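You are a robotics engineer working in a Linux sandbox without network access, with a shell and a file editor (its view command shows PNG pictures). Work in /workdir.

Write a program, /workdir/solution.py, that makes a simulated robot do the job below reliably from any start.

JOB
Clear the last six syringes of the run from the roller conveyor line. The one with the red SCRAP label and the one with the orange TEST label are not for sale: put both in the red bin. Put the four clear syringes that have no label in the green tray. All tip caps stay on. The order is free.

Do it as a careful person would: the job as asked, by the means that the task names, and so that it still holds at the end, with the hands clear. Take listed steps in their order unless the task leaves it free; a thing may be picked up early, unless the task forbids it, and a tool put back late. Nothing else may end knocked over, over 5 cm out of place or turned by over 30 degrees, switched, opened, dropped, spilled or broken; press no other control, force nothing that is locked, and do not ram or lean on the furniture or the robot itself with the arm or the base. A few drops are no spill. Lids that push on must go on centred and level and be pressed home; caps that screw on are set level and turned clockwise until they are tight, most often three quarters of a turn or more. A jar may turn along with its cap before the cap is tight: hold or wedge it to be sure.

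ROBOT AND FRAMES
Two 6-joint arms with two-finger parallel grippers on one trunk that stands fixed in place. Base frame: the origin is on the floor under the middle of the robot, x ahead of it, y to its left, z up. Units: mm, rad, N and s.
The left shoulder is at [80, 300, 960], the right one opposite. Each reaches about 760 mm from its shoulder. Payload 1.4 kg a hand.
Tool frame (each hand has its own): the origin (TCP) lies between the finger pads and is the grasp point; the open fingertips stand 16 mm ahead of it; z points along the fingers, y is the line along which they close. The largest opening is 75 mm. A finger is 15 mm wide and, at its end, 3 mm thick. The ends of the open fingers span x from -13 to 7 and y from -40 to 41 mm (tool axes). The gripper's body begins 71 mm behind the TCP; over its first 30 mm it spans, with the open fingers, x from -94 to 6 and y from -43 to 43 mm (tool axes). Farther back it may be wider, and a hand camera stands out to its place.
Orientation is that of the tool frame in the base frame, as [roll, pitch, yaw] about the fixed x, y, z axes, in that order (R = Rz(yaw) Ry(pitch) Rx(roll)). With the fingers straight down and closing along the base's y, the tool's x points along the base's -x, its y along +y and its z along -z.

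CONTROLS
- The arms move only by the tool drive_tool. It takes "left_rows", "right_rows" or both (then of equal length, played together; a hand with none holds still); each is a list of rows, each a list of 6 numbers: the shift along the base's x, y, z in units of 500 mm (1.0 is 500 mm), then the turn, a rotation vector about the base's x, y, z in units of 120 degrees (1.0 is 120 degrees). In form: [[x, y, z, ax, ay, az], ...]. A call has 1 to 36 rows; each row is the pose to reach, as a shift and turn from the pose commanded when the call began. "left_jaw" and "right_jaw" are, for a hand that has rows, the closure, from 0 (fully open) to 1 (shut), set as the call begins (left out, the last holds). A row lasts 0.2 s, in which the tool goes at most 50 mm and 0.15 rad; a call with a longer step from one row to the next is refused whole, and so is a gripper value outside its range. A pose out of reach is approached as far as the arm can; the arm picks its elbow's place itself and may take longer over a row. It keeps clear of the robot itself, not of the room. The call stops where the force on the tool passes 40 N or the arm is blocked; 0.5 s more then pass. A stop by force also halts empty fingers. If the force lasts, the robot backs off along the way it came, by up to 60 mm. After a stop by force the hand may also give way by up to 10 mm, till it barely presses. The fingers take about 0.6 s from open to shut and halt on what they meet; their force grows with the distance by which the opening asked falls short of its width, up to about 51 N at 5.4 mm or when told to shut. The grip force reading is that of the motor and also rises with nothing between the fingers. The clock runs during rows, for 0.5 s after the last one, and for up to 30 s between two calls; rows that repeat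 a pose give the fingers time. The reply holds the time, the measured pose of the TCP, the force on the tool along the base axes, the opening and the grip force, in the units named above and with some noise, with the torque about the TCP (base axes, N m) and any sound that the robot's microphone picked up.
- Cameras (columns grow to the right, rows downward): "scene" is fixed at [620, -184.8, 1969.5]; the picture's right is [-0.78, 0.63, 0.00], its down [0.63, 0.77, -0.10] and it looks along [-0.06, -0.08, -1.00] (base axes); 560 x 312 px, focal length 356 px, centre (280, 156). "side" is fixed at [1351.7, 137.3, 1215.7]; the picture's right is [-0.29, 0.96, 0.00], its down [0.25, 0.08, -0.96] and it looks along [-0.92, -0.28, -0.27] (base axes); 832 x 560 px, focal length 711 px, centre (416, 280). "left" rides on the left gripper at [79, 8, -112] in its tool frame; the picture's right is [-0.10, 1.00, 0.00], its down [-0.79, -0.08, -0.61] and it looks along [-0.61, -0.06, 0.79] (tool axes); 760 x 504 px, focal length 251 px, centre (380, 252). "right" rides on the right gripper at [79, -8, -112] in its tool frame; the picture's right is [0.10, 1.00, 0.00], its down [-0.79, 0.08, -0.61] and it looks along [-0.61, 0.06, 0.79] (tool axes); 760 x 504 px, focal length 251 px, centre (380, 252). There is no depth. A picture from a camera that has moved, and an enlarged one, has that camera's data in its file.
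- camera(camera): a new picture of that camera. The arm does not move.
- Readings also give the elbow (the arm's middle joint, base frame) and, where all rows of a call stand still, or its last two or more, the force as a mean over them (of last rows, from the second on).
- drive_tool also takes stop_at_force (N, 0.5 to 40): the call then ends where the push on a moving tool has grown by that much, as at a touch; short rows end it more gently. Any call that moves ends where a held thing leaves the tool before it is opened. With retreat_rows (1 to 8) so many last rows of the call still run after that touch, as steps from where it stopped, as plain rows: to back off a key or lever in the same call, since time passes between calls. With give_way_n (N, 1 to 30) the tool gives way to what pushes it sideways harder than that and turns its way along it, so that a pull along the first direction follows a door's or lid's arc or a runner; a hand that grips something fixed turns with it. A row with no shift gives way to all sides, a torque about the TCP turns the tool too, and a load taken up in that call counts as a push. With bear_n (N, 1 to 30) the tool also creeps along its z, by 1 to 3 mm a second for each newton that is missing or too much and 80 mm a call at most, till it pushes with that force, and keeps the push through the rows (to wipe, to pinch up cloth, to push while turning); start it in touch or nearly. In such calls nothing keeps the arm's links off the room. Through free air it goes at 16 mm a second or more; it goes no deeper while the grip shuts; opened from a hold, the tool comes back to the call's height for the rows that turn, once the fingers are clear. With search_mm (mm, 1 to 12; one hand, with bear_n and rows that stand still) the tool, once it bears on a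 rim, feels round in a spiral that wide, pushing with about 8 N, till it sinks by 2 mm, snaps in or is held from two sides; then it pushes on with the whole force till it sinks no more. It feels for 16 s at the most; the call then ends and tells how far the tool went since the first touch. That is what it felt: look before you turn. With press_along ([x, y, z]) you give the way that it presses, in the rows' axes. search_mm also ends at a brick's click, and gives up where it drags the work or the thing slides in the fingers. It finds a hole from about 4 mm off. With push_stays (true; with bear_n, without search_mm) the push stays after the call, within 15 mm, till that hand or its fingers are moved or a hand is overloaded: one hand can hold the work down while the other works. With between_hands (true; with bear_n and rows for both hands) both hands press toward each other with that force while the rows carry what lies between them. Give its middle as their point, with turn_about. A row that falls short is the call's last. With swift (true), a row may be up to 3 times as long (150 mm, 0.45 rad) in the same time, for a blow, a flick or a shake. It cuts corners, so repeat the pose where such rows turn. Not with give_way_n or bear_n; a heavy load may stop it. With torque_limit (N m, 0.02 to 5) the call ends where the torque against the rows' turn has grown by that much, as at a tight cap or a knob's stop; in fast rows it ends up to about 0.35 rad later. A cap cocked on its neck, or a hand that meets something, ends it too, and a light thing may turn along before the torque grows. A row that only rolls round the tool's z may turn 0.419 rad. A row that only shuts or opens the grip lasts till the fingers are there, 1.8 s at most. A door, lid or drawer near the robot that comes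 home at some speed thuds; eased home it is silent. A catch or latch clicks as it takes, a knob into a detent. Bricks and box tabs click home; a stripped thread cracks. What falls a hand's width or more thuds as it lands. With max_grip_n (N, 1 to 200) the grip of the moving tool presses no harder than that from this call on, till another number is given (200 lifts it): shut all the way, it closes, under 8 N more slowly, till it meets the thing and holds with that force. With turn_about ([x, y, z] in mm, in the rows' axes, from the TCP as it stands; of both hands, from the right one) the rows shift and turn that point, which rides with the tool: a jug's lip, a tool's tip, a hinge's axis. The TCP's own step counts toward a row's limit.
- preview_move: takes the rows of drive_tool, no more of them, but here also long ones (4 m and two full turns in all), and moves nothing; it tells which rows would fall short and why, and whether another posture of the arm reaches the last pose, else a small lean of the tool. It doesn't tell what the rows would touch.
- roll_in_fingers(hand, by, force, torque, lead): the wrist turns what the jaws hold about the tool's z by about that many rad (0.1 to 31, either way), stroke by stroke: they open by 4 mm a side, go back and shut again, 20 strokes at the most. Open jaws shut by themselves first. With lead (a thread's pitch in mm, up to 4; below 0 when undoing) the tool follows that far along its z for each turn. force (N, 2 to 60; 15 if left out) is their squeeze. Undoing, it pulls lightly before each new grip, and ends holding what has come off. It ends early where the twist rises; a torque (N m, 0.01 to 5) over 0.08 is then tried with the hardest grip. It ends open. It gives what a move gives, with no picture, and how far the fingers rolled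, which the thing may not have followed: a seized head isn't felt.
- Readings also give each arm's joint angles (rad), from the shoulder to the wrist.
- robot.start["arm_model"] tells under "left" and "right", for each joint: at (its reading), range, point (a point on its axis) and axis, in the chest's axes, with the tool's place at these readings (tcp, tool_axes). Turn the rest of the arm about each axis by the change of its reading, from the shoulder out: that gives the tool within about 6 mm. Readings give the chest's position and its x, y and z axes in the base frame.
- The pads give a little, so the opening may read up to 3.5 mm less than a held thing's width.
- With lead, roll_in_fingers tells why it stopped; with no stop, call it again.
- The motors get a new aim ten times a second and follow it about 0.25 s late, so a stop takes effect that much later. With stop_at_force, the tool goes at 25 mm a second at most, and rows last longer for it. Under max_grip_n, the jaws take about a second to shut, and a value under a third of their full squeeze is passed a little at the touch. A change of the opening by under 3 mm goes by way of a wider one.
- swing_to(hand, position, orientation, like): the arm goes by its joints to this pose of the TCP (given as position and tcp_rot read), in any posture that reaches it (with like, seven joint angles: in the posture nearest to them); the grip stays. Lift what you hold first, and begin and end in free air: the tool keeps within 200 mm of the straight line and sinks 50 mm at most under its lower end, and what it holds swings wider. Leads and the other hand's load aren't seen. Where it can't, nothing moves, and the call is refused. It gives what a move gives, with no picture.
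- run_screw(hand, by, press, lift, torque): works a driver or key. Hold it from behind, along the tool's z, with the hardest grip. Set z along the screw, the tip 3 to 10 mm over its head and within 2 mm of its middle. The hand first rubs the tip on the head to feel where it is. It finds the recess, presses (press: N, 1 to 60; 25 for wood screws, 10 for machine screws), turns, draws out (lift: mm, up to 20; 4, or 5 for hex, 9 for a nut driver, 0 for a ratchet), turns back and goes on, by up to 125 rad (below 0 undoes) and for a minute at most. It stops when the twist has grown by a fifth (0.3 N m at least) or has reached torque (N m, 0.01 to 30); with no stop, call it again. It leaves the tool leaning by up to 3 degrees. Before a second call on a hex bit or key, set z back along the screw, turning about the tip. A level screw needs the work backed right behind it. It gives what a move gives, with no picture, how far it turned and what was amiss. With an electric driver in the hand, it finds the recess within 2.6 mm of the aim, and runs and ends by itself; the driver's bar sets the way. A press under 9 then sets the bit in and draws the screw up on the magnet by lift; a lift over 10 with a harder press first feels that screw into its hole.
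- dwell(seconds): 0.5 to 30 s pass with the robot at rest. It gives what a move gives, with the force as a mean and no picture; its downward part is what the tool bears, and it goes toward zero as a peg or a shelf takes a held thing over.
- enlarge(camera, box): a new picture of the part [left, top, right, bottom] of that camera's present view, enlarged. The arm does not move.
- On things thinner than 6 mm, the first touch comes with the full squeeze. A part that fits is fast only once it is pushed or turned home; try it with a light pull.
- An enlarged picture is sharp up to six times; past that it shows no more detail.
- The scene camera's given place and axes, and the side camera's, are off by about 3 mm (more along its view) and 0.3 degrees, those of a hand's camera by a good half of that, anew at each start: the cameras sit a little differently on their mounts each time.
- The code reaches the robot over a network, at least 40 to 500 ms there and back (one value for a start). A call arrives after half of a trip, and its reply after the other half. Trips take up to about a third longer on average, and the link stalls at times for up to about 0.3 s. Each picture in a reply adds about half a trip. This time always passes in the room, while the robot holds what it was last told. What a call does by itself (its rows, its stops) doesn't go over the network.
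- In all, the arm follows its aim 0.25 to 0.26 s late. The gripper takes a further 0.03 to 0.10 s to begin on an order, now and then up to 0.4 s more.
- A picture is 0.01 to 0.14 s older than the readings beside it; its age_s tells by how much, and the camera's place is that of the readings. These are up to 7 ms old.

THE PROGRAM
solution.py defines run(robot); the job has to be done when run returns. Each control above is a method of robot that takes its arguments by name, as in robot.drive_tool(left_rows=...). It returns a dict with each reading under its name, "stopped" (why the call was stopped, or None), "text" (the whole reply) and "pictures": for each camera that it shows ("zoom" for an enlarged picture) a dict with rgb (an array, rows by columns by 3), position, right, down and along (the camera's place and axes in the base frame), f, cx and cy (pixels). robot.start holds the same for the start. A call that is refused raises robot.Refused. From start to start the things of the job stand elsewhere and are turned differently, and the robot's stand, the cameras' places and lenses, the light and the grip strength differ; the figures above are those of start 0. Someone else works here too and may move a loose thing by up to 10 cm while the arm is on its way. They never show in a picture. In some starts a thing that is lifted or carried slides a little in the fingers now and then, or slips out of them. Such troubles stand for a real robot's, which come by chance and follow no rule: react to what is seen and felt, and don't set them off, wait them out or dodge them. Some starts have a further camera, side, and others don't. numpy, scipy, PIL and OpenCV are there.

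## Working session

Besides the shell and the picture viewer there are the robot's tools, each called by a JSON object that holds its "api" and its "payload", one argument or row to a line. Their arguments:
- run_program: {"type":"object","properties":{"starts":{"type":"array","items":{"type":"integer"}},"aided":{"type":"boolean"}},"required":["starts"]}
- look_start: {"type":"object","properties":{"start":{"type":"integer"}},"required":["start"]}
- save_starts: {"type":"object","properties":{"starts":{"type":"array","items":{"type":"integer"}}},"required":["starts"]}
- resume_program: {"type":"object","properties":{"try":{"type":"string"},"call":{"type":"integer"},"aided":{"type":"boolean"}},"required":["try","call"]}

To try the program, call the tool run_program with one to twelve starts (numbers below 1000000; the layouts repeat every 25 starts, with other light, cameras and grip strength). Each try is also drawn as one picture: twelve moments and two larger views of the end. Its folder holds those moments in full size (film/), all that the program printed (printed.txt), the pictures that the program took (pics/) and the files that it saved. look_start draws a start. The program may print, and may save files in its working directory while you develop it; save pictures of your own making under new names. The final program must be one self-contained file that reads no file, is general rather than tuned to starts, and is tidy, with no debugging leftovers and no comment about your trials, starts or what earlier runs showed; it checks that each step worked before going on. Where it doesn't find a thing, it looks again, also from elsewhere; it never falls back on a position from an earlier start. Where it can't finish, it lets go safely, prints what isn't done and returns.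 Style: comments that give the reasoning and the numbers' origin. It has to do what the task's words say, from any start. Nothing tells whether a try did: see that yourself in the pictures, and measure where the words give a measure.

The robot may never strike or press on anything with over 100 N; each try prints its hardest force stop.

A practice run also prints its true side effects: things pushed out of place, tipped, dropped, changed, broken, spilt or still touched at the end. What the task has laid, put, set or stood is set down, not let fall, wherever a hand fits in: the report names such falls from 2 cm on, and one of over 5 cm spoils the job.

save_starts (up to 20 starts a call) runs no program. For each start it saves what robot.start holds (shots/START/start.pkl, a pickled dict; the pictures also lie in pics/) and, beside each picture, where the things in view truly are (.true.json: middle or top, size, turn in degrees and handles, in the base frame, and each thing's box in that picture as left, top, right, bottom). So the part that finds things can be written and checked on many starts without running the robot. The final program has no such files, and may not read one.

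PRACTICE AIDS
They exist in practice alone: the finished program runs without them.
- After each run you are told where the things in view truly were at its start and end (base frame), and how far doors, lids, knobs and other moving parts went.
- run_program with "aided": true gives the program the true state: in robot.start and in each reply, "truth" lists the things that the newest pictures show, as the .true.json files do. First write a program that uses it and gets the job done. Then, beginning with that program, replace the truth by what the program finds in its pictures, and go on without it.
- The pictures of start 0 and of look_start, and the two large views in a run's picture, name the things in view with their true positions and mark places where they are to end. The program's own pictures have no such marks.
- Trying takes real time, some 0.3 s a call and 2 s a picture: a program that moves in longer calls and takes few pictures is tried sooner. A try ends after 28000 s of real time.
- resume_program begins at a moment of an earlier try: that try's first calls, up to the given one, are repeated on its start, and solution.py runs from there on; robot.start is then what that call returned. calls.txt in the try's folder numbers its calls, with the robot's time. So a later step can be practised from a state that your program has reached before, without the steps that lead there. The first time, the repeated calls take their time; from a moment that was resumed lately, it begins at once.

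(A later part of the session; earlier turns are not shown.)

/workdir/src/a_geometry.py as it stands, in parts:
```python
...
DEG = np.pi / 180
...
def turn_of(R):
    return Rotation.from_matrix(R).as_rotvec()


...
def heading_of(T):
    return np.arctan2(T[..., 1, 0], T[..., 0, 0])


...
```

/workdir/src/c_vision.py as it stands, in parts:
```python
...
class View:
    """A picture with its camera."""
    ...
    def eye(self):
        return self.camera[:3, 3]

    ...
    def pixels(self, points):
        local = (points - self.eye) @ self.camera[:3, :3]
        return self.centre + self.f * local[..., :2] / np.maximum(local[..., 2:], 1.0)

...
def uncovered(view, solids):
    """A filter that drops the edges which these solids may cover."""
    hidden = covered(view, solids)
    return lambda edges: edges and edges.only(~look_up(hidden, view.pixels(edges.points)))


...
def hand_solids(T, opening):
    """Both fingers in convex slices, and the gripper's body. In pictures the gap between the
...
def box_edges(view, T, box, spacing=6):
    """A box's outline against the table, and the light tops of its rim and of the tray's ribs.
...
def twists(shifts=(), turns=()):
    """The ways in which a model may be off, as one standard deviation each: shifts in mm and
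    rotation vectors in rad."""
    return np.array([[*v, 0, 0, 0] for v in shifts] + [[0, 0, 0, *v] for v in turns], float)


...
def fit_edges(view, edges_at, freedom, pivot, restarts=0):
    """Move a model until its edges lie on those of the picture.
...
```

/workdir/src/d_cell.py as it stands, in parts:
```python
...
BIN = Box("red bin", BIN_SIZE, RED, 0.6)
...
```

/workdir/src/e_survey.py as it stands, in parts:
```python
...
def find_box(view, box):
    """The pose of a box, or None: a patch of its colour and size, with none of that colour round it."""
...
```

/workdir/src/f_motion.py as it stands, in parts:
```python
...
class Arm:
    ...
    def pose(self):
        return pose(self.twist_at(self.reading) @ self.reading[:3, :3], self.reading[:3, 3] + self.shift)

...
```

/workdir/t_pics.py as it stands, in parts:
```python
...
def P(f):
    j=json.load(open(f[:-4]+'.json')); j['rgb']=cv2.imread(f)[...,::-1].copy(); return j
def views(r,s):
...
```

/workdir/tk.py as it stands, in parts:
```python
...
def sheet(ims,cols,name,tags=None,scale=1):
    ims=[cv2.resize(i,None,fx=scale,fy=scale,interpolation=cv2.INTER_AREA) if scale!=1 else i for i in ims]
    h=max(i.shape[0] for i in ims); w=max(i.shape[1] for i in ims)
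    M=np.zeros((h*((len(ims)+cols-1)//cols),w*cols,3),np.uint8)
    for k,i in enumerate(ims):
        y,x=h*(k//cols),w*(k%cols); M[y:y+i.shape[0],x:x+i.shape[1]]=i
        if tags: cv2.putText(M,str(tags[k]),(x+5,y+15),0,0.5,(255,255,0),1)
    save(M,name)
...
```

View /workdir/view/a.png

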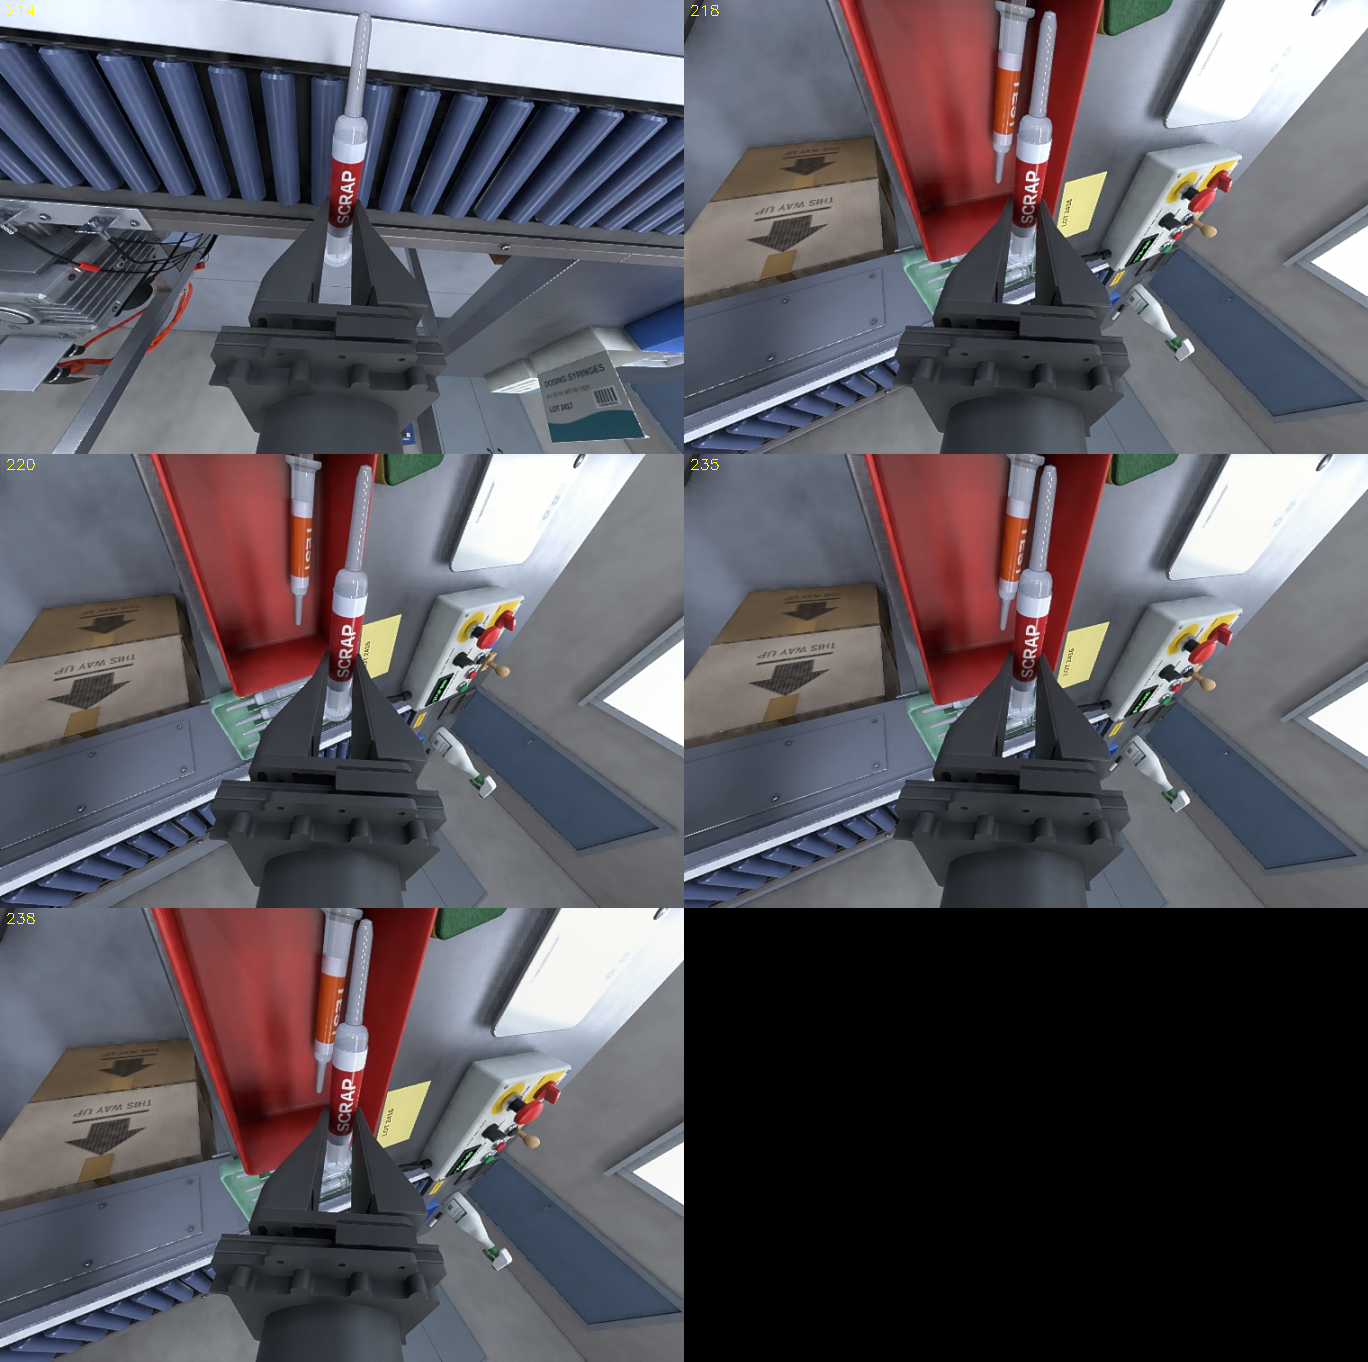

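```bash
cd /workdir && cat mk.sh && cat x_drop.py && ./mk.sh dev.py && md5sum solution.py
```

```text
#!/bin/bash
# no arguments: the final file; with arguments: a development build
if [ $# = 0 ]; then cat src/*.py | grep -v '# DEV$' > solution.py; else cat src/*.py $@ > solution.py; fi
python -c "import ast;ast.parse(open('solution.py').read())"

# ---- development only: open the fingers at a random moment of a carry
_play=Arm.play; _carry=Job.carry_to; DROP=dict(on=False,n=0); RND=np.random.default_rng()
def carry_to(s,goal,cell):
    DROP['on']=DROP['n']<2 and RND.random()<0.45
    try: _carry(s,goal,cell)
    finally: DROP['on']=False
def play(s,aims,step=25.0,wait=0,**o):
    if DROP['on'] and len(aims)>4 and (RND.random()<0.35 or not JOB[0].cell.over_line(aims[-1][:3,3]) or not JOB[0].cell.over_line(aims[0][:3,3])):
        k=int(RND.integers(1,len(aims)-1)); DROP['on']=False; DROP['n']+=1
        _play(s,aims[:k],step); note('CALL drop',s.pose[:3,3].round())
        _play(s,aims[k:k+4],step,right_jaw=0.6); _play(s,[s.aim],wait=3,right_jaw=1.0); raise Trouble('dev drop')
    _play(s,aims,step,wait,**o)
Arm.play=play; Job.carry_to=carry_to
76b87a5a63618ab35d7da9455be50892  solution.py
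```

{"api": "run_program", "payload": {
  "starts": [439]
}}

```text
start 439: the program ran to its end; ended at 310 s after 215 calls; force stops 0; side effects: none; picture: runs/042_start439/film.png
truly, at the start (base frame, mm): syringe middle [521.0, -568.0, 890.0], turned 0.0 degrees; syringe tray middle [606.0, -355.0, 870.0], turned -85.0 degrees; syringe middle [394.0, -567.0, 890.0], turned 0.0 degrees; syringe middle [331.0, -566.0, 890.0], turned 0.0 degrees; syringe middle [267.0, -567.0, 890.0], turned 0.0 degrees; test syringe middle [458.0, -563.0, 890.0], turned 180.0 degrees; reject bin middle [605.0, -140.0, 897.0], turned -179.0 degrees; scrap syringe middle [204.0, -563.0, 890.0], turned 180.0 degrees; syringe plunger middle [204.0, -584.0, 890.0], slid to -0.0 (shut 0.0, open 66.0); tip cap middle [203.0, -497.0, 890.0], turned 180.0 degrees; tip cap middle [267.0, -501.0, 891.0], turned 0.0 degrees; syringe plunger middle [267.0, -588.0, 890.0], slid to 0.0 (shut 0.0, open 66.0); tip cap middle [331.0, -500.0, 891.0], turned 0.0 degrees; syringe plunger middle [331.0, -587.0, 890.0], slid to 0.0 (shut 0.0, open 66.0); roller chain middle [346.0, -560.0, 879.0], slid to -0.0 (shut -4.0, open 36.0); tip cap middle [394.0, -501.0, 891.0], turned 0.0 degrees
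truly, at the end (base frame, mm): syringe middle [620.0, -369.0, 875.0], turned 97.0 degrees; syringe tray middle [606.0, -354.0, 870.0], turned -85.0 degrees; syringe middle [612.0, -334.0, 875.0], turned 94.0 degrees; syringe middle [620.0, -398.0, 875.0], turned 93.0 degrees; syringe middle [610.0, -306.0, 875.0], turned 96.0 degrees; test syringe middle [640.0, -127.0, 875.0], turned 4.0 degrees; reject bin middle [605.0, -140.0, 897.0], turned -179.0 degrees; scrap syringe middle [613.0, -149.0, 875.0], turned -178.0 degrees; tip cap middle [545.0, -311.0, 872.0], turned 96.0 degrees; tip cap middle [612.0, -83.0, 872.0], turned -178.0 degrees; syringe plunger middle [613.0, -170.0, 876.0], slid to 0.0 (shut 0.0, open 66.0); tip cap middle [547.0, -340.0, 872.0], turned 94.0 degrees
truly, parts that move: syringe plunger slides from 0 (shut) to 66 (open) mm: -0 at the start, -0 to -0 on the way, 0 at the end; roller chain slides from -4 (shut) to 36 (open) mm: -0 at the start, -0 to -0 on the way, -0 at the end; conveyor emergency stop slides from 0 (shut) to 8 (open) mm: 0 at the start, 0 to 0 on the way, 0 at the end; speed dial turns from 0 (shut) to 100 (open) degrees: 50 at the start, 50 to 50 on the way, 50 at the end
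Done: 4 of 4 syringes seen in the green tray.
Done: 2 of 2 syringes seen in the red bin.
```

```bash
cd /workdir && ./mk.sh && md5sum solution.py; grep -n -i -E "bin" runs/042_start439/notes.txt | cut -c1-200 | tail -30; grep -n "DEV" src/*.py | cut -c1-220
```

```text
c7b3e148d5bfe06c6aae0c6323d02225  solution.py
src/e_survey.py:192:            note("spot", T[:3, 3].round(), round(heading_of(T) / DEG), "%.2f %.2f L%.2f" % (score, support, label_share(view, T)))  # DEV
src/f_motion.py:137:                note("down", (self.pose[:3, 3] - T[:3, 3] - height * UP).round(1))  # DEV
src/g_plan.py:153:    note("chose", round(along[hold]), round(pitch[hold] / DEG), "yaw", 0, "roll", round(rolls[cost[hold].argmin()] / DEG), "cost %.0f" % cost[hold].min())  # DEV
src/h_job.py:103:            note("survey", len(cell.syringes), [(*T[:2, 3].round().tolist(), round(heading_of(T) / DEG)) for T in cell.boxes.values()])  # DEV
src/h_job.py:208:        first = support  # DEV
src/h_job.py:215:        note('load', '%.2f %.2f' % (first, support), place_in(believed, T[:3, 3]).round(1), (turn_of(believed[:3, :3].T @ T[:3, :3]) / DEG).round(1))  # DEV
src/h_job.py:249:        note("grasp", (arm.angles(over(0)) / DEG).round(), grasp[0, 3].round(), arm.reach.slack(arm.as_read(over(0))).round())  # DEV
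src/h_job.py:269:        note("pressed", (arm.pose[:3, 3] - over(0)[:3, 3]).round(1))  # DEV
src/h_job.py:272:        note("shut", arm.width, (arm.pose[:3, 3] - over(0)[:3, 3]).round(1))  # DEV
src/h_job.py:311:        note("opened", arm.width)  # DEV
src/h_job.py:318:        note("release", round(min(cost, 999)), ((release @ np.linalg.inv(self.hold))[:3, 3] - [0, 0, TABLE_Z + WALL + LYING]).round(1), (arm.angles(release) / DEG).round(), arm.reach.slack(arm.as_read(re
src/h_job.py:422:            note("---", chosen[0].pose[:3, 3].round(), chosen[0].labelled, chosen[1].thickness)  # DEV
src/h_job.py:440:            note("TROUBLE", trouble)  # DEV
```

```bash
cd /workdir && cut -c1-170 runs/042_start439/notes.txt | tail -32; sed -n 1,60p dev.py | cut -c1-200
```

```text
308.1  fit - search_syringe* 0.83 0.49
308.1  fit - search_syringe* 0.57 0.05
308.1  fit - search_syringe* 0.81 0.37
308.1  fit - search_syringe* 0.35 0.10
308.1  fit - search_syringe* 0.50 0.05
308.1  fit - search_syringe* 0.56 0.16
308.1  fit - search_syringe* 0.51 0.00
308.1  fit - search_syringe* 0.36 0.16
308.1 spot [ 604. -309.  874.] -176 0.85 0.91 L0.00
308.1  fit - search_syringe* 0.84 0.60
308.1  fit - search_syringe* 0.44 0.33
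308.1  fit - search_syringe* 0.53 0.41
308.1  fit - search_syringe* 0.33 0.02
308.1  fit - search_syringe* 0.73 0.28
308.1  fit - search_syringe* 0.38 0.07
308.1  fit - search_syringe* 0.30 0.12
308.1  fit - search_syringe* 0.33 0.06
308.1  fit - search_syringe* 0.26 0.10
308.1  fit - search_syringe* 0.25 0.04
308.1 spot [ 614. -142.  874.] 91 0.56 0.84 L0.55
308.1  fit - search_syringe* 0.83 0.55
308.1  fit - search_syringe* 0.28 0.07
308.1  fit - search_syringe* 0.56 0.27
308.1  fit - search_syringe* 0.36 0.02
308.1  fit - search_syringe* 0.80 0.43
308.1  fit - search_syringe* 0.45 0.40
308.1  fit - search_syringe* 0.22 0.04
308.1  fit - search_syringe* 0.21 0.07
308.1  fit - search_syringe* 0.35 0.14
308.1  fit - search_syringe* 0.31 0.06
308.1 spot [ 642. -136.  874.] -87 0.51 0.83 L0.66
308.1 survey 6 [(607.0, -355.0, 5), (607.0, -143.0, 91)]

# ---- development only
import pickle, time
LOG=[]; NOTE=[]; VERB=True
def note(*a):
    print('%5.1f'%NOW[0],*a,file=open('notes.txt','a'))
    if a[0] in ('CALL',): print('%5.1f'%NOW[0],*a)
NOW=[0.0]
class Spy:
    def __init__(s,r): s.r=r; s.start=r.start; s.Refused=r.Refused; s.truth=r.start.get('truth'); s.n=0
    def __getattr__(s,name):
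        def call(**kw):
            r=getattr(s.r,name)(**kw); s.n+=1
            NOW[0]=r.get('time',NOW[0])
            if r.get('truth'): s.truth=r['truth']
            e={k:v for k,v in r.items() if k!='pictures'}; e['pics']={k:{**p,'rgb':cv2.imencode('.jpg',p['rgb'],[cv2.IMWRITE_JPEG_QUALITY,95,cv2.IMWRITE_JPEG_SAMPLING_FACTOR,cv2.IMWRITE_JPEG_SAMPLING_
            LOG.append(dict(n=s.n,name=name,kw=kw,**e))
            if r.get('stopped') or 'sound' in r.get('text','').lower() or 'hear' in r.get('text','').lower(): note('CALL',s.n,r.get('stopped'),r['text'][r['text'].find('heard'):][:60])
            return r
        return call
_fit=fit_edges; FITS=[]
def fit_edges(view,edges_at,freedom,pivot,restarts=0):
    import sys
    F=_fit(view,edges_at,freedom,pivot,restarts); who=sys._getframe(1).f_code.co_name
    if who in('locate_hand','fit_syringe'): who=sys._getframe(2).f_code.co_name+'*'
    if view.rgb.shape[1]>1000 or who.startswith('<gen'):
        if not who.startswith('<gen'): note(' fit -',who,'%.2f %.2f'%(F.support,F.weakest))
        return F
    im=view.rgb.copy(); e=edges_at(F.move)
    if e is not None and len(e.points):
        for p,r in zip(view.pixels(e.points),responses(view,e,2)[:,1:4].max(1)): cv2.circle(im,tuple(np.int32(np.round(p))),1,(0,255,0) if r>.25 else (255,0,255),-1)
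    txt='%s %.2f %.2f %s %s'%(who,F.support,F.weakest,(carry(F.move,pivot[None])[0]-pivot).round(1),np.degrees(turn_of(F.move[:3,:3])).round(1))
    cv2.imwrite('fit%03d.jpg'%len(FITS),cv2.putText(im[...,::-1].copy(),'%d '%len(FITS)+txt,(5,im.shape[0]-8),0,.5,(0,255,255),1)); note(' fit',len(FITS),txt); FITS.append(txt)
    return F
import copy
_look=Arm.look; JOB=[]; _init=Job.__init__
def init(s,r): JOB.append(s); _init(s,r)
def look(s):
    j=JOB[0]; v=_look(s); c=j.cell
    LOG[-1]['state']=copy.deepcopy(dict(shift=s.shift,twist=s.twist,width=s.width,hold=j.hold,held=j.held and (j.held.pose,j.held.labelled),line=c.line,boxes={b.name:T for b,T in c.boxes.items()},syr=
Arm.look=look; Job.__init__=init
_run=run
def run(robot):
    robot=Spy(robot)
    try: _run(robot)
    finally: pickle.dump(dict(start={k:v for k,v in robot.start.items()},log=LOG),open('log.pkl','wb'))
```

```bash
cd /workdir && grep -E " sight\*|release|TROUBLE|^ *[0-9.]+ ---" runs/042_start439/notes.txt | cut -c1-170 | tail -14; cat t_414.py
```

```text
217.2  fit 167 sight* 0.92 0.49 [-0.7 -0.1 -0.2] [ 0.1 -0.  -0. ]
225.7 release 13 [ 602.8 -307.8   11.4] [  6. -31.   6.] 50.0
234.2  fit 170 sight* 1.00 1.00 [-0.3  1.6 -0.5] [-1.  -0.1  0.1]
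234.2 release 13 [ 602.8 -307.8   11.4] [  6. -31.   6.] 51.0
237.1  fit 172 sight* 1.00 1.00 [ 0.4 -0.5  0.6] [-0.4  0.  -0.1]
237.1 release 13 [ 602.8 -307.8   11.4] [  6. -31.   6.] 49.0
250.8 --- [ 206. -555.  890.] True 18.0
264.8  fit 174 sight* 0.90 0.66 [0.2 2.7 0.7] [-0.1  0.   0.5]
267.2  fit 177 sight* 0.88 0.61 [ 0.5 -0.6 -0.4] [ 0.2 -0.2  0.2]
275.8 release 27 [ 614.3 -142.7   16.8] [-103.   -8.  -24.] 39.0
284.8  fit 180 sight* 0.99 0.96 [-1.9  0.7  1.6] [ 0.  -0.7  0.2]
284.8 release 25 [ 614.3 -142.7   16.9] [-103.   -8.  -24.] 41.0
287.6  fit 182 sight* 1.00 1.00 [ 0.  -0.2 -0.1] [0.1 0.  0.1]
287.6 release 26 [ 614.3 -142.7   16.9] [-103.   -8.  -24.] 42.0
from t_pics import *
V=dict(views('30','414'))
for n,v in V.items():
    T=find_box(v,BIN); print(n,T[:3,3].round(1),np.degrees(heading_of(T)).round(1))
cam0=View(P('runs/030_start414/pics/000_right.png'))
# tool from camera: given place
Rc=np.column_stack([[0.10,1.0,0],[-0.79,0.08,-0.61],[-0.61,0.06,0.79]]); C=pose(Rotation.from_matrix(Rc).as_matrix(),[79,-8,-112])
ims=[]
for n,sc in (('170','149'),('173','149'),('201','180'),('203','180'),('216','207'),('219','207')):
    v=View(P(f'runs/030_start414/pics/{n}_right.png')); B=find_box(V[sc+'_scene.png'],BIN)
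    tool=v.camera@np.linalg.inv(C)
    hold=tool@pose(np.eye(3),[0,0,0])
    vis=uncovered(v,hand_solids(tool,16))
    fit=fit_edges(v,lambda m:vis(box_edges(v,m@B,BIN)),twists(7*np.eye(3),3*DEG*np.eye(3)),tool[:3,3],restarts=16)
    found=np.linalg.inv(fit.move)@tool
    print(n,'support %.2f weakest %.2f doubt %.1f'%(fit.support,fit.weakest,fit.doubt),(found[:3,3]-tool[:3,3]).round(1),np.degrees(turn_of(found[:3,:3]@tool[:3,:3].T)).round(1))
    im=v.rgb.copy()
    for p in v.pixels(vis(box_edges(v,fit.move@B,BIN)).points): cv2.circle(im,tuple(np.int32(p.round())),1,(255,255,0),-1)
    ims.append(im[:330,130:560])
sheet(ims,3,'a')
```

```bash
cd /workdir && cat > t_439.py <<'E'
from t_pics import *
V=dict(views('41','439'))
for n,v in V.items():
    T=find_box(v,BIN); print(n,T[:3,3].round(1),np.degrees(heading_of(T)).round(1))
Rc=np.column_stack([[0.10,1.0,0],[-0.79,0.08,-0.61],[-0.61,0.06,0.79]]); C=pose(Rotation.from_matrix(Rc).as_matrix(),[79,-8,-112])
ims=[]
for n,sc in (('028','002'),('031','002'),('218','195'),('220','195'),('235','224'),('238','224')):
    v=View(P(f'runs/041_start439/pics/{n}_right.png')); B=find_box(V[sc+'_scene.png'],BIN)
    tool=v.camera@np.linalg.inv(C)
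    vis=uncovered(v,hand_solids(tool,16))
    fit=fit_edges(v,lambda m:vis(box_edges(v,m@B,BIN)),twists(7*np.eye(3),3*DEG*np.eye(3)),tool[:3,3],restarts=16)
    found=np.linalg.inv(fit.move)@tool
    print(n,'support %.2f weakest %.2f doubt %.1f'%(fit.support,fit.weakest,fit.doubt),(found[:3,3]-tool[:3,3]).round(1),np.degrees(turn_of(found[:3,:3]@tool[:3,:3].T)).round(1))
    im=v.rgb.copy()
    for p in v.pixels(vis(box_edges(v,fit.move@B,BIN)).points): cv2.circle(im,tuple(np.int32(p.round())),1,(255,255,0),-1)
    ims.append(im[:330,130:560])
sheet(ims,3,'a')
E
python3 t_439.py
```

```text
002_scene.png [ 606.8 -142.9  860. ] 90.9
047_scene.png [ 606.8 -142.9  860. ] 90.9
085_scene.png [ 606.8 -142.9  860. ] 90.9
123_scene.png [ 606.8 -142.9  860. ] 90.9
159_scene.png [ 606.8 -142.9  860. ] 90.9
195_scene.png [ 606.8 -142.8  860. ] 90.9
224_scene.png [ 606.8 -142.8  860. ] 90.9
251_scene.png [ 606.8 -142.9  860. ] 90.9
028 support 0.93 weakest 0.56 doubt 0.6 [  0.6 -10.    1.3] [1.3 0.5 0.3]
031 support 0.91 weakest 0.57 doubt 0.5 [  0.2 -10.2   1.8] [ 1.4 -0.2  0.1]
218 support 0.97 weakest 0.24 doubt 3.2 [ 0.5 -0.8  2.7] [1.  0.5 0.1]
220 support 0.78 weakest 0.54 doubt 2.5 [-4.  14.6 22.1] [ 2.5 -1.6  0.4]
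235 support 0.98 weakest 0.73 doubt 2.4 [-0.4 -3.1  1.1] [ 1.1 -0.3  0.2]
238 support 0.95 weakest 0.26 doubt 2.9 [-0.5 15.7  1. ] [ 1.5 -0.4  0. ]
```

```bash
cd /workdir && ./mk.sh dev.py x_drop.py && md5sum solution.py
```

```text
b77e862ac1413dd2c9cdc1a23a972344  solution.py
```

{"api": "run_program", "payload": {
  "starts": [301,307,313,319,322,324],
  "aided": true
}}

```text
start 301: the program ran to its end; ended at 393 s after 271 calls; force stops 0; side effects: none; picture: runs/043_start301/film.png
truly, at the start (base frame, mm): syringe middle [521.0, -568.0, 890.0], turned 0.0 degrees; syringe tray middle [636.0, -345.0, 870.0], turned 179.0 degrees; syringe middle [394.0, -567.0, 890.0], turned 0.0 degrees; syringe middle [331.0, -566.0, 890.0], turned 0.0 degrees; syringe middle [267.0, -567.0, 890.0], turned 0.0 degrees; test syringe middle [458.0, -563.0, 890.0], turned 180.0 degrees; reject bin middle [635.0, -175.0, 897.0], turned 90.0 degrees; scrap syringe middle [204.0, -563.0, 890.0], turned 180.0 degrees; syringe plunger middle [204.0, -584.0, 890.0], slid to -0.0 (shut 0.0, open 66.0); tip cap middle [203.0, -497.0, 890.0], turned 180.0 degrees; syringe plunger middle [267.0, -588.0, 890.0], slid to 0.0 (shut 0.0, open 66.0); tip cap middle [267.0, -501.0, 891.0], turned 0.0 degrees; syringe plunger middle [331.0, -587.0, 890.0], slid to 0.0 (shut 0.0, open 66.0); tip cap middle [331.0, -500.0, 891.0], turned 0.0 degrees; roller chain middle [346.0, -560.0, 879.0], slid to -0.0 (shut -4.0, open 36.0); syringe plunger middle [394.0, -588.0, 890.0], slid to -0.0 (shut 0.0, open 66.0)
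truly, at the end (base frame, mm): syringe middle [595.0, -319.0, 875.0], turned 178.0 degrees; syringe tray middle [641.0, -332.0, 870.0], turned 179.0 degrees; syringe middle [661.0, -324.0, 875.0], turned 170.0 degrees; syringe middle [630.0, -341.0, 875.0], turned -5.0 degrees; syringe middle [695.0, -341.0, 875.0], turned 4.0 degrees; test syringe middle [654.0, -167.0, 875.0], turned -88.0 degrees; reject bin middle [635.0, -175.0, 897.0], turned 90.0 degrees; scrap syringe middle [646.0, -201.0, 875.0], turned -85.0 degrees; tip cap middle [588.0, -167.0, 872.0], turned -88.0 degrees; tip cap middle [581.0, -208.0, 872.0], turned -85.0 degrees
truly, parts that move: syringe plunger slides from 0 (shut) to 66 (open) mm: -0 at the start, -0 to -0 on the way, 0 at the end; roller chain slides from -4 (shut) to 36 (open) mm: -0 at the start, -0 to -0 on the way, -0 at the end; conveyor emergency stop slides from 0 (shut) to 8 (open) mm: 0 at the start, 0 to 0 on the way, 0 at the end; speed dial turns from 0 (shut) to 100 (open) degrees: 50 at the start, 50 to 50 on the way, 50 at the end
Backing off, since dev drop.
Backing off, since dev drop.
Backing off, since it is unclear how a syringe lies.
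Done: 4 of 4 syringes seen in the green tray.
Done: 2 of 2 syringes seen in the red bin.

start 307: the program ran to its end; ended at 453 s after 294 calls; force stops 0; side effects: none; picture: runs/043_start307/film.png
truly, at the start (base frame, mm): syringe middle [471.0, -568.0, 890.0], turned 0.0 degrees; syringe tray middle [585.0, -330.0, 870.0], turned 90.0 degrees; syringe middle [344.0, -567.0, 890.0], turned 0.0 degrees; syringe middle [281.0, -566.0, 890.0], turned 0.0 degrees; syringe middle [217.0, -567.0, 890.0], turned 0.0 degrees; test syringe middle [408.0, -563.0, 890.0], turned 180.0 degrees; reject bin middle [567.0, -170.0, 897.0], turned 98.0 degrees; scrap syringe middle [154.0, -563.0, 890.0], turned 180.0 degrees; tip cap middle [153.0, -497.0, 890.0], turned 180.0 degrees; syringe plunger middle [154.0, -584.0, 890.0], slid to -0.0 (shut 0.0, open 66.0); tip cap middle [217.0, -501.0, 891.0], turned 0.0 degrees; syringe plunger middle [217.0, -588.0, 890.0], slid to 0.0 (shut 0.0, open 66.0); tip cap middle [281.0, -500.0, 891.0], turned 0.0 degrees; syringe plunger middle [281.0, -587.0, 890.0], slid to 0.0 (shut 0.0, open 66.0); roller chain middle [296.0, -560.0, 879.0], slid to -0.0 (shut -4.0, open 36.0); tip cap middle [344.0, -501.0, 891.0], turned 0.0 degrees
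truly, at the end (base frame, mm): syringe middle [592.0, -308.0, 875.0], turned 90.0 degrees; syringe tray middle [585.0, -330.0, 870.0], turned 90.0 degrees; syringe middle [594.0, -346.0, 875.0], turned 89.0 degrees; syringe middle [632.0, -387.0, 888.0], turned -122.0 degrees; syringe middle [595.0, -279.0, 875.0], turned 106.0 degrees; test syringe middle [579.0, -144.0, 875.0], turned -78.0 degrees; reject bin middle [567.0, -168.0, 897.0], turned 98.0 degrees; scrap syringe middle [585.0, -182.0, 875.0], turned -82.0 degrees; tip cap middle [515.0, -157.0, 872.0], turned -78.0 degrees; tip cap middle [520.0, -191.0, 872.0], turned -82.0 degrees; tip cap middle [529.0, -279.0, 872.0], turned 106.0 degrees; tip cap middle [526.0, -309.0, 872.0], turned 90.0 degrees; syringe plunger middle [600.0, -140.0, 876.0], slid to -0.0 (shut 0.0, open 66.0); tip cap middle [528.0, -347.0, 872.0], turned 89.0 degrees; syringe plunger middle [606.0, -178.0, 876.0], slid to -0.0 (shut 0.0, open 66.0); sponge middle [680.0, -20.0, 876.0]
truly, parts that move: syringe plunger slides from 0 (shut) to 66 (open) mm: -0 at the start, -0 to -0 on the way, -0 at the end; roller chain slides from -4 (shut) to 36 (open) mm: -0 at the start, -0 to -0 on the way, -0 at the end; conveyor emergency stop slides from 0 (shut) to 8 (open) mm: 0 at the start, 0 to 0 on the way, 0 at the end; speed dial turns from 0 (shut) to 100 (open) degrees: 50 at the start, 50 to 50 on the way, 50 at the end
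Backing off, since dev drop.
Backing off, since a syringe is not where it was.
Backing off, since dev drop.
Backing off, since a syringe is not where it was.
Backing off, since a syringe is not where it was.
Backing off, since a syringe is not where it was.
NOT DONE: 3 of 4 syringes seen in the green tray.
Done: 2 of 2 syringes seen in the red bin.

start 313: the program ran to its end; ended at 685 s after 483 calls; force stops 0; side effects: scrap syringe on the floor; scrap syringe/cap on the floor; picture: runs/043_start313/film.png
truly, at the start (base frame, mm): syringe middle [770.0, -316.0, 890.0], turned 45.0 degrees; syringe tray middle [659.0, -92.0, 870.0], turned 135.0 degrees; syringe middle [680.0, -405.0, 890.0], turned 45.0 degrees; syringe middle [634.0, -450.0, 890.0], turned 45.0 degrees; syringe middle [589.0, -495.0, 890.0], turned 45.0 degrees; test syringe middle [722.0, -357.0, 890.0], turned -135.0 degrees; reject bin middle [497.0, 47.0, 897.0], turned -145.0 degrees; scrap syringe middle [542.0, -537.0, 890.0], turned -135.0 degrees; sponge middle [530.0, 219.0, 876.0]; tip cap middle [543.0, -448.0, 891.0], turned 45.0 degrees; tip cap middle [495.0, -490.0, 890.0], turned -135.0 degrees; tip cap middle [587.0, -403.0, 891.0], turned 45.0 degrees; tip cap middle [633.0, -359.0, 891.0], turned 45.0 degrees; tip cap middle [675.0, -311.0, 890.0], turned -135.0 degrees; roller chain middle [641.0, -434.0, 879.0], slid to -0.0 (shut -4.0, open 36.0); syringe plunger middle [604.0, -510.0, 890.0], slid to 0.0 (shut 0.0, open 66.0)
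truly, at the end (base frame, mm): syringe middle [702.0, -116.0, 875.0], turned 134.0 degrees; syringe tray middle [659.0, -92.0, 870.0], turned 135.0 degrees; syringe middle [654.0, -71.0, 875.0], turned 132.0 degrees; syringe middle [631.0, -49.0, 875.0], turned 136.0 degrees; syringe middle [676.0, -93.0, 875.0], turned 136.0 degrees; test syringe middle [523.0, 79.0, 875.0], turned 36.0 degrees; reject bin middle [497.0, 47.0, 897.0], turned -145.0 degrees; scrap syringe middle [568.0, -279.0, 11.0], turned -71.0 degrees; sponge middle [530.0, 219.0, 876.0]; syringe plunger middle [511.0, 96.0, 876.0], slid to 0.0 (shut 0.0, open 66.0); tip cap middle [560.0, 24.0, 872.0], turned 36.0 degrees; kitchen scale middle [746.0, 350.0, 869.0], turned 135.0 degrees; kitchen scale tare button middle [768.0, 450.0, 879.0], slid to -0.0 (shut 0.0, open 2.0); syringe plunger middle [646.0, -34.0, 876.0], slid to 0.0 (shut 0.0, open 66.0); batch card middle [760.0, 60.0, 860.0], turned 139.0 degrees; tip cap middle [585.0, -97.0, 872.0], turned 136.0 degrees
truly, parts that move: roller chain slides from -4 (shut) to 36 (open) mm: -0 at the start, -0 to -0 on the way, -0 at the end; syringe plunger slides from 0 (shut) to 66 (open) mm: 0 at the start, 0 to 0 on the way, 0 at the end; kitchen scale tare button slides from 0 (shut) to 2 (open) mm: -0 at the start, -0 to -0 on the way, -0 at the end; conveyor emergency stop slides from 0 (shut) to 8 (open) mm: 0 at the start, 0 to 0 on the way, 0 at the end
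 69.4 CALL 53 None heard: thud
Backing off, since dev drop.
194.3 CALL 141 None heard: thud, thud
Backing off, since dev drop.
Backing off, since the fingers cannot get at a syringe.
Backing off, since a syringe is not where it was.
Backing off, since a syringe is not where it was.
Backing off, since the fingers cannot get at a syringe.
Done: 4 of 4 syringes seen in the green tray.
NOT DONE: 1 of 2 syringes seen in the red bin.

start 319: the program ran to its end; ended at 459 s after 256 calls; force stops 0; side effects: none; picture: runs/043_start319/film.png
truly, at the start (base frame, mm): syringe middle [521.0, -568.0, 890.0], turned 0.0 degrees; syringe tray middle [633.0, -363.0, 870.0], turned -90.0 degrees; syringe middle [394.0, -567.0, 890.0], turned 0.0 degrees; syringe middle [331.0, -566.0, 890.0], turned 0.0 degrees; syringe middle [267.0, -567.0, 890.0], turned 0.0 degrees; test syringe middle [458.0, -563.0, 890.0], turned 180.0 degrees; reject bin middle [616.0, -176.0, 897.0], turned -83.0 degrees; scrap syringe middle [204.0, -563.0, 890.0], turned 180.0 degrees; tip cap middle [203.0, -497.0, 890.0], turned 180.0 degrees; syringe plunger middle [204.0, -584.0, 890.0], slid to -0.0 (shut 0.0, open 66.0); tip cap middle [267.0, -501.0, 891.0], turned 0.0 degrees; syringe plunger middle [267.0, -588.0, 890.0], slid to 0.0 (shut 0.0, open 66.0); tip cap middle [331.0, -500.0, 891.0], turned 0.0 degrees; syringe plunger middle [331.0, -587.0, 890.0], slid to 0.0 (shut 0.0, open 66.0); roller chain middle [346.0, -560.0, 879.0], slid to -0.0 (shut -4.0, open 36.0); tip cap middle [394.0, -501.0, 891.0], turned 0.0 degrees
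truly, at the end (base frame, mm): syringe middle [644.0, -374.0, 875.0], turned 91.0 degrees; syringe tray middle [634.0, -357.0, 870.0], turned -90.0 degrees; syringe middle [647.0, -336.0, 875.0], turned -88.0 degrees; syringe middle [645.0, -307.0, 875.0], turned -92.0 degrees; syringe middle [644.0, -402.0, 875.0], turned 91.0 degrees; test syringe middle [628.0, -172.0, 875.0], turned -80.0 degrees; reject bin middle [616.0, -176.0, 897.0], turned -83.0 degrees; scrap syringe middle [626.0, -138.0, 875.0], turned -83.0 degrees; tip cap middle [560.0, -145.0, 872.0], turned -83.0 degrees; tip cap middle [563.0, -184.0, 872.0], turned -80.0 degrees; tip cap middle [579.0, -307.0, 872.0], turned -92.0 degrees
truly, parts that move: syringe plunger slides from 0 (shut) to 66 (open) mm: -0 at the start, -0 to -0 on the way, -0 at the end; roller chain slides from -4 (shut) to 36 (open) mm: -0 at the start, -0 to -0 on the way, -0 at the end; conveyor emergency stop slides from 0 (shut) to 8 (open) mm: 0 at the start, 0 to 0 on the way, 0 at the end; speed dial turns from 0 (shut) to 100 (open) degrees: 50 at the start, 50 to 50 on the way, 50 at the end
Backing off, since dev drop.
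Backing off, since dev drop.
Done: 4 of 4 syringes seen in the green tray.
Done: 2 of 2 syringes seen in the red bin.

start 322: the program ran to its end; ended at 379 s after 259 calls; force stops 0; side effects: none; picture: runs/043_start322/film.png
truly, at the start (base frame, mm): syringe middle [521.0, -568.0, 890.0], turned 0.0 degrees; syringe tray middle [600.0, -331.0, 870.0], turned -168.0 degrees; syringe middle [394.0, -567.0, 890.0], turned 0.0 degrees; syringe middle [331.0, -566.0, 890.0], turned 0.0 degrees; syringe middle [267.0, -567.0, 890.0], turned 0.0 degrees; test syringe middle [458.0, -563.0, 890.0], turned 180.0 degrees; reject bin middle [586.0, -118.0, 897.0], turned -175.0 degrees; scrap syringe middle [204.0, -563.0, 890.0], turned 180.0 degrees; tip cap middle [203.0, -497.0, 890.0], turned 180.0 degrees; syringe plunger middle [204.0, -584.0, 890.0], slid to -0.0 (shut 0.0, open 66.0); tip cap middle [267.0, -501.0, 891.0], turned 0.0 degrees; syringe plunger middle [267.0, -588.0, 890.0], slid to 0.0 (shut 0.0, open 66.0); tip cap middle [331.0, -500.0, 891.0], turned 0.0 degrees; syringe plunger middle [331.0, -587.0, 890.0], slid to 0.0 (shut 0.0, open 66.0); roller chain middle [346.0, -560.0, 879.0], slid to -0.0 (shut -4.0, open 36.0); tip cap middle [394.0, -501.0, 891.0], turned 0.0 degrees
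truly, at the end (base frame, mm): syringe middle [548.0, -358.0, 875.0], turned -168.0 degrees; syringe tray middle [597.0, -332.0, 870.0], turned -168.0 degrees; syringe middle [620.0, -338.0, 875.0], turned 8.0 degrees; syringe middle [584.0, -342.0, 875.0], turned 7.0 degrees; syringe middle [652.0, -329.0, 875.0], turned 15.0 degrees; test syringe middle [614.0, -103.0, 875.0], turned 5.0 degrees; reject bin middle [586.0, -118.0, 897.0], turned -174.0 degrees; scrap syringe middle [589.0, -125.0, 875.0], turned -170.0 degrees; tip cap middle [537.0, -293.0, 872.0], turned -168.0 degrees; tip cap middle [579.0, -60.0, 872.0], turned -170.0 degrees; syringe plunger middle [593.0, -146.0, 876.0], slid to 0.0 (shut 0.0, open 66.0); tip cap middle [570.0, -278.0, 872.0], turned 7.0 degrees; syringe plunger middle [611.0, -82.0, 876.0], slid to -0.0 (shut 0.0, open 66.0); tip cap middle [622.0, -169.0, 872.0], turned 5.0 degrees; tip cap middle [610.0, -273.0, 872.0], turned 8.0 degrees; syringe plunger middle [552.0, -378.0, 876.0], slid to -0.0 (shut 0.0, open 66.0)
truly, parts that move: syringe plunger slides from 0 (shut) to 66 (open) mm: -0 at the start, -0 to -0 on the way, -0 at the end; roller chain slides from -4 (shut) to 36 (open) mm: -0 at the start, -0 to -0 on the way, -0 at the end; conveyor emergency stop slides from 0 (shut) to 8 (open) mm: 0 at the start, 0 to 0 on the way, 0 at the end; speed dial turns from 0 (shut) to 100 (open) degrees: 50 at the start, 50 to 50 on the way, 50 at the end
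Backing off, since dev drop.
Backing off, since dev drop.
Done: 4 of 4 syringes seen in the green tray.
Done: 2 of 2 syringes seen in the red bin.

start 324: the program ran to its end; ended at 408 s after 257 calls; force stops 0; side effects: none; picture: runs/043_start324/film.png
truly, at the start (base frame, mm): syringe middle [521.0, -568.0, 890.0], turned 0.0 degrees; syringe tray middle [626.0, -359.0, 870.0], turned -93.0 degrees; syringe middle [394.0, -567.0, 890.0], turned 0.0 degrees; syringe middle [331.0, -566.0, 890.0], turned 0.0 degrees; syringe middle [267.0, -567.0, 890.0], turned 0.0 degrees; test syringe middle [458.0, -563.0, 890.0], turned 180.0 degrees; reject bin middle [621.0, -175.0, 897.0], turned -88.0 degrees; scrap syringe middle [204.0, -563.0, 890.0], turned 180.0 degrees; syringe plunger middle [204.0, -584.0, 890.0], slid to -0.0 (shut 0.0, open 66.0); tip cap middle [203.0, -497.0, 890.0], turned 180.0 degrees; tip cap middle [267.0, -501.0, 891.0], turned 0.0 degrees; syringe plunger middle [267.0, -588.0, 890.0], slid to 0.0 (shut 0.0, open 66.0); tip cap middle [331.0, -500.0, 891.0], turned 0.0 degrees; syringe plunger middle [331.0, -587.0, 890.0], slid to 0.0 (shut 0.0, open 66.0); roller chain middle [346.0, -560.0, 879.0], slid to -0.0 (shut -4.0, open 36.0); tip cap middle [394.0, -501.0, 891.0], turned 0.0 degrees
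truly, at the end (base frame, mm): syringe middle [635.0, -341.0, 875.0], turned 83.0 degrees; syringe tray middle [626.0, -359.0, 870.0], turned -93.0 degrees; syringe middle [636.0, -374.0, 875.0], turned 83.0 degrees; syringe middle [638.0, -305.0, 875.0], turned 82.0 degrees; syringe middle [635.0, -404.0, 875.0], turned 88.0 degrees; test syringe middle [635.0, -168.0, 875.0], turned -86.0 degrees; reject bin middle [621.0, -175.0, 897.0], turned -88.0 degrees; scrap syringe middle [638.0, -203.0, 875.0], turned -87.0 degrees; tip cap middle [569.0, -167.0, 872.0], turned -86.0 degrees; tip cap middle [572.0, -208.0, 872.0], turned -87.0 degrees; tip cap middle [572.0, -301.0, 872.0], turned 82.0 degrees; tip cap middle [569.0, -336.0, 872.0], turned 83.0 degrees
truly, parts that move: syringe plunger slides from 0 (shut) to 66 (open) mm: -0 at the start, -0 to -0 on the way, -0 at the end; roller chain slides from -4 (shut) to 36 (open) mm: -0 at the start, -0 to -0 on the way, -0 at the end; conveyor emergency stop slides from 0 (shut) to 8 (open) mm: 0 at the start, 0 to 0 on the way, 0 at the end; speed dial turns from 0 (shut) to 100 (open) degrees: 50 at the start, 50 to 50 on the way, 50 at the end
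Backing off, since dev drop.
138.6 CALL 85 None heard: thud
Backing off, since dev drop.
Done: 4 of 4 syringes seen in the green tray.
Done: 2 of 2 syringes seen in the red bin.
```

```bash
cd /workdir && ./mk.sh && md5sum solution.py && for s in 307 313; do echo == $s; grep -E "CALL|TROUBLE|^ *[0-9.]+ ---|survey|grasp|chose" runs/043_start$s/notes.txt | cut -c1-150 | tail -42; done
```

```text
c7b3e148d5bfe06c6aae0c6323d02225  solution.py
== 307
160.3 chose -15 -30 yaw 0 roll 0 cost 1
171.9 grasp [-39. -30.   0.] -12.0 144.0
190.9 CALL drop [ 578. -481.  958.]
195.2 TROUBLE dev drop
205.4 survey 6 [(588.0, -340.0, 0), (570.0, -179.0, 9)]
205.4 chose 12 -22 yaw 0 roll 0 cost 6
205.4 --- [ 627. -393.  885.] False 18.0
205.4 chose 12 -22 yaw 0 roll 0 cost 6
216.7 TROUBLE a syringe is not where it was
227.9 survey 6 [(588.0, -340.0, 0), (570.0, -179.0, 9)]
227.9 chose 12 -22 yaw 0 roll 0 cost 3
227.9 --- [ 221. -565.  890.] False 18.0
227.9 chose 12 -22 yaw 0 roll 0 cost 3
239.9 grasp [-32. -22.   0.] 13.0 130.0
257.7 CALL drop [ 575. -542.  937.]
262.0 TROUBLE dev drop
272.4 survey 6 [(588.0, -340.0, 0), (570.0, -179.0, 9)]
272.4 chose 12 -45 yaw 0 roll -7 cost 29
272.4 --- [ 570. -593.  890.] False 18.0
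272.4 chose 12 -45 yaw 0 roll -7 cost 29
285.1 grasp [-62. -45.  -8.] 19.0 32.0
320.9 survey 6 [(588.0, -340.0, 0), (570.0, -177.0, 8)]
320.9 chose 12 -30 yaw 0 roll 0 cost 4
320.9 --- [ 627. -393.  885.] False 18.0
320.9 chose 12 -30 yaw 0 roll 0 cost 4
332.4 TROUBLE a syringe is not where it was
343.3 survey 6 [(588.0, -340.0, 0), (570.0, -177.0, 8)]
343.3 chose 0 -22 yaw 0 roll 0 cost 1
343.3 --- [ 157. -564.  890.] True 18.0
343.3 chose 0 -22 yaw 0 roll 0 cost 1
358.0 grasp [-20. -22.   0.] 1.0 117.0
404.7 survey 6 [(588.0, -340.0, 0), (570.0, -177.0, 8)]
404.7 chose 12 -30 yaw 0 roll 0 cost 4
404.7 --- [ 627. -393.  885.] False 18.0
404.7 chose 12 -30 yaw 0 roll 0 cost 4
416.2 TROUBLE a syringe is not where it was
427.2 survey 6 [(588.0, -340.0, 0), (570.0, -177.0, 8)]
427.2 chose 12 -30 yaw 0 roll 0 cost 4
427.2 --- [ 627. -393.  885.] False 18.0
427.2 chose 12 -30 yaw 0 roll 0 cost 4
438.6 TROUBLE a syringe is not where it was
449.8 survey 6 [(588.0, -340.0, 0), (570.0, -177.0, 8)]
== 313
407.1 survey 5 [(665.0, -96.0, 45), (502.0, 43.0, 125)]
412.2 survey 6 [(665.0, -96.0, 45), (502.0, 43.0, 125)]
412.2 chose 52 -45 yaw 0 roll -7 cost 52
412.2 --- [ 721. -357.  890.] True 7.5
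412.2 chose 52 -45 yaw 0 roll -7 cost 52
419.5 grasp [-44. -45.  -8.] 59.0 21.0
449.6 survey 5 [(665.0, -96.0, 45), (502.0, 43.0, 125)]
455.5 survey 5 [(665.0, -96.0, 45), (502.0, 43.0, 125)]
462.6 survey 5 [(665.0, -96.0, 45), (502.0, 43.0, 125)]
466.1 survey 5 [(665.0, -96.0, 45), (502.0, 43.0, 125)]
470.2 survey 5 [(665.0, -96.0, 45), (502.0, 43.0, 125)]
475.1 survey 5 [(665.0, -96.0, 45), (502.0, 43.0, 125)]
475.1 chose 0 -22 yaw 0 roll 0 cost 2
475.1 --- [ 433. -653.  890.] True 18.0
475.1 chose 0 -22 yaw 0 roll 0 cost 2
483.2 grasp [ -2. -22.  -0.] 1.0 49.0
527.0 survey 5 [(665.0, -96.0, 45), (503.0, 43.0, 125)]
533.3 survey 5 [(665.0, -96.0, 45), (503.0, 43.0, 125)]
540.8 survey 5 [(665.0, -96.0, 45), (503.0, 43.0, 125)]
544.8 survey 5 [(665.0, -96.0, 45), (503.0, 43.0, 125)]
549.2 survey 5 [(665.0, -96.0, 45), (503.0, 43.0, 125)]
554.2 survey 5 [(665.0, -96.0, 45), (503.0, 43.0, 125)]
554.2 chose 52 -45 yaw 0 roll -25 cost 93
554.2 --- [ 770. -316.  890.] False 7.5
554.2 chose 52 -45 yaw 0 roll -25 cost 93
561.4 grasp [-47. -45. -25.] 59.0 21.0
592.5 survey 5 [(665.0, -96.0, 45), (503.0, 43.0, 125)]
599.0 survey 5 [(665.0, -96.0, 45), (503.0, 43.0, 125)]
606.4 survey 5 [(665.0, -96.0, 45), (503.0, 43.0, 125)]
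610.4 survey 5 [(665.0, -96.0, 45), (503.0, 43.0, 125)]
614.5 survey 5 [(665.0, -96.0, 45), (503.0, 43.0, 125)]
619.6 survey 5 [(665.0, -96.0, 45), (503.0, 43.0, 125)]
619.6 chose 22 -45 yaw 0 roll 0 cost 9
619.6 --- [ 435. -655.  890.] False 18.0
619.6 chose 22 -45 yaw 0 roll 0 cost 9
623.9 grasp [ -2. -45.  -0.] 29.0 166.0
658.1 survey 5 [(665.0, -96.0, 45), (503.0, 43.0, 125)]
664.5 survey 5 [(665.0, -96.0, 45), (503.0, 43.0, 125)]
671.5 survey 5 [(665.0, -96.0, 45), (503.0, 43.0, 125)]
675.3 survey 5 [(665.0, -96.0, 45), (503.0, 43.0, 125)]
679.4 survey 5 [(665.0, -96.0, 45), (503.0, 43.0, 125)]
684.6 survey 5 [(665.0, -96.0, 45), (503.0, 43.0, 125)]
```

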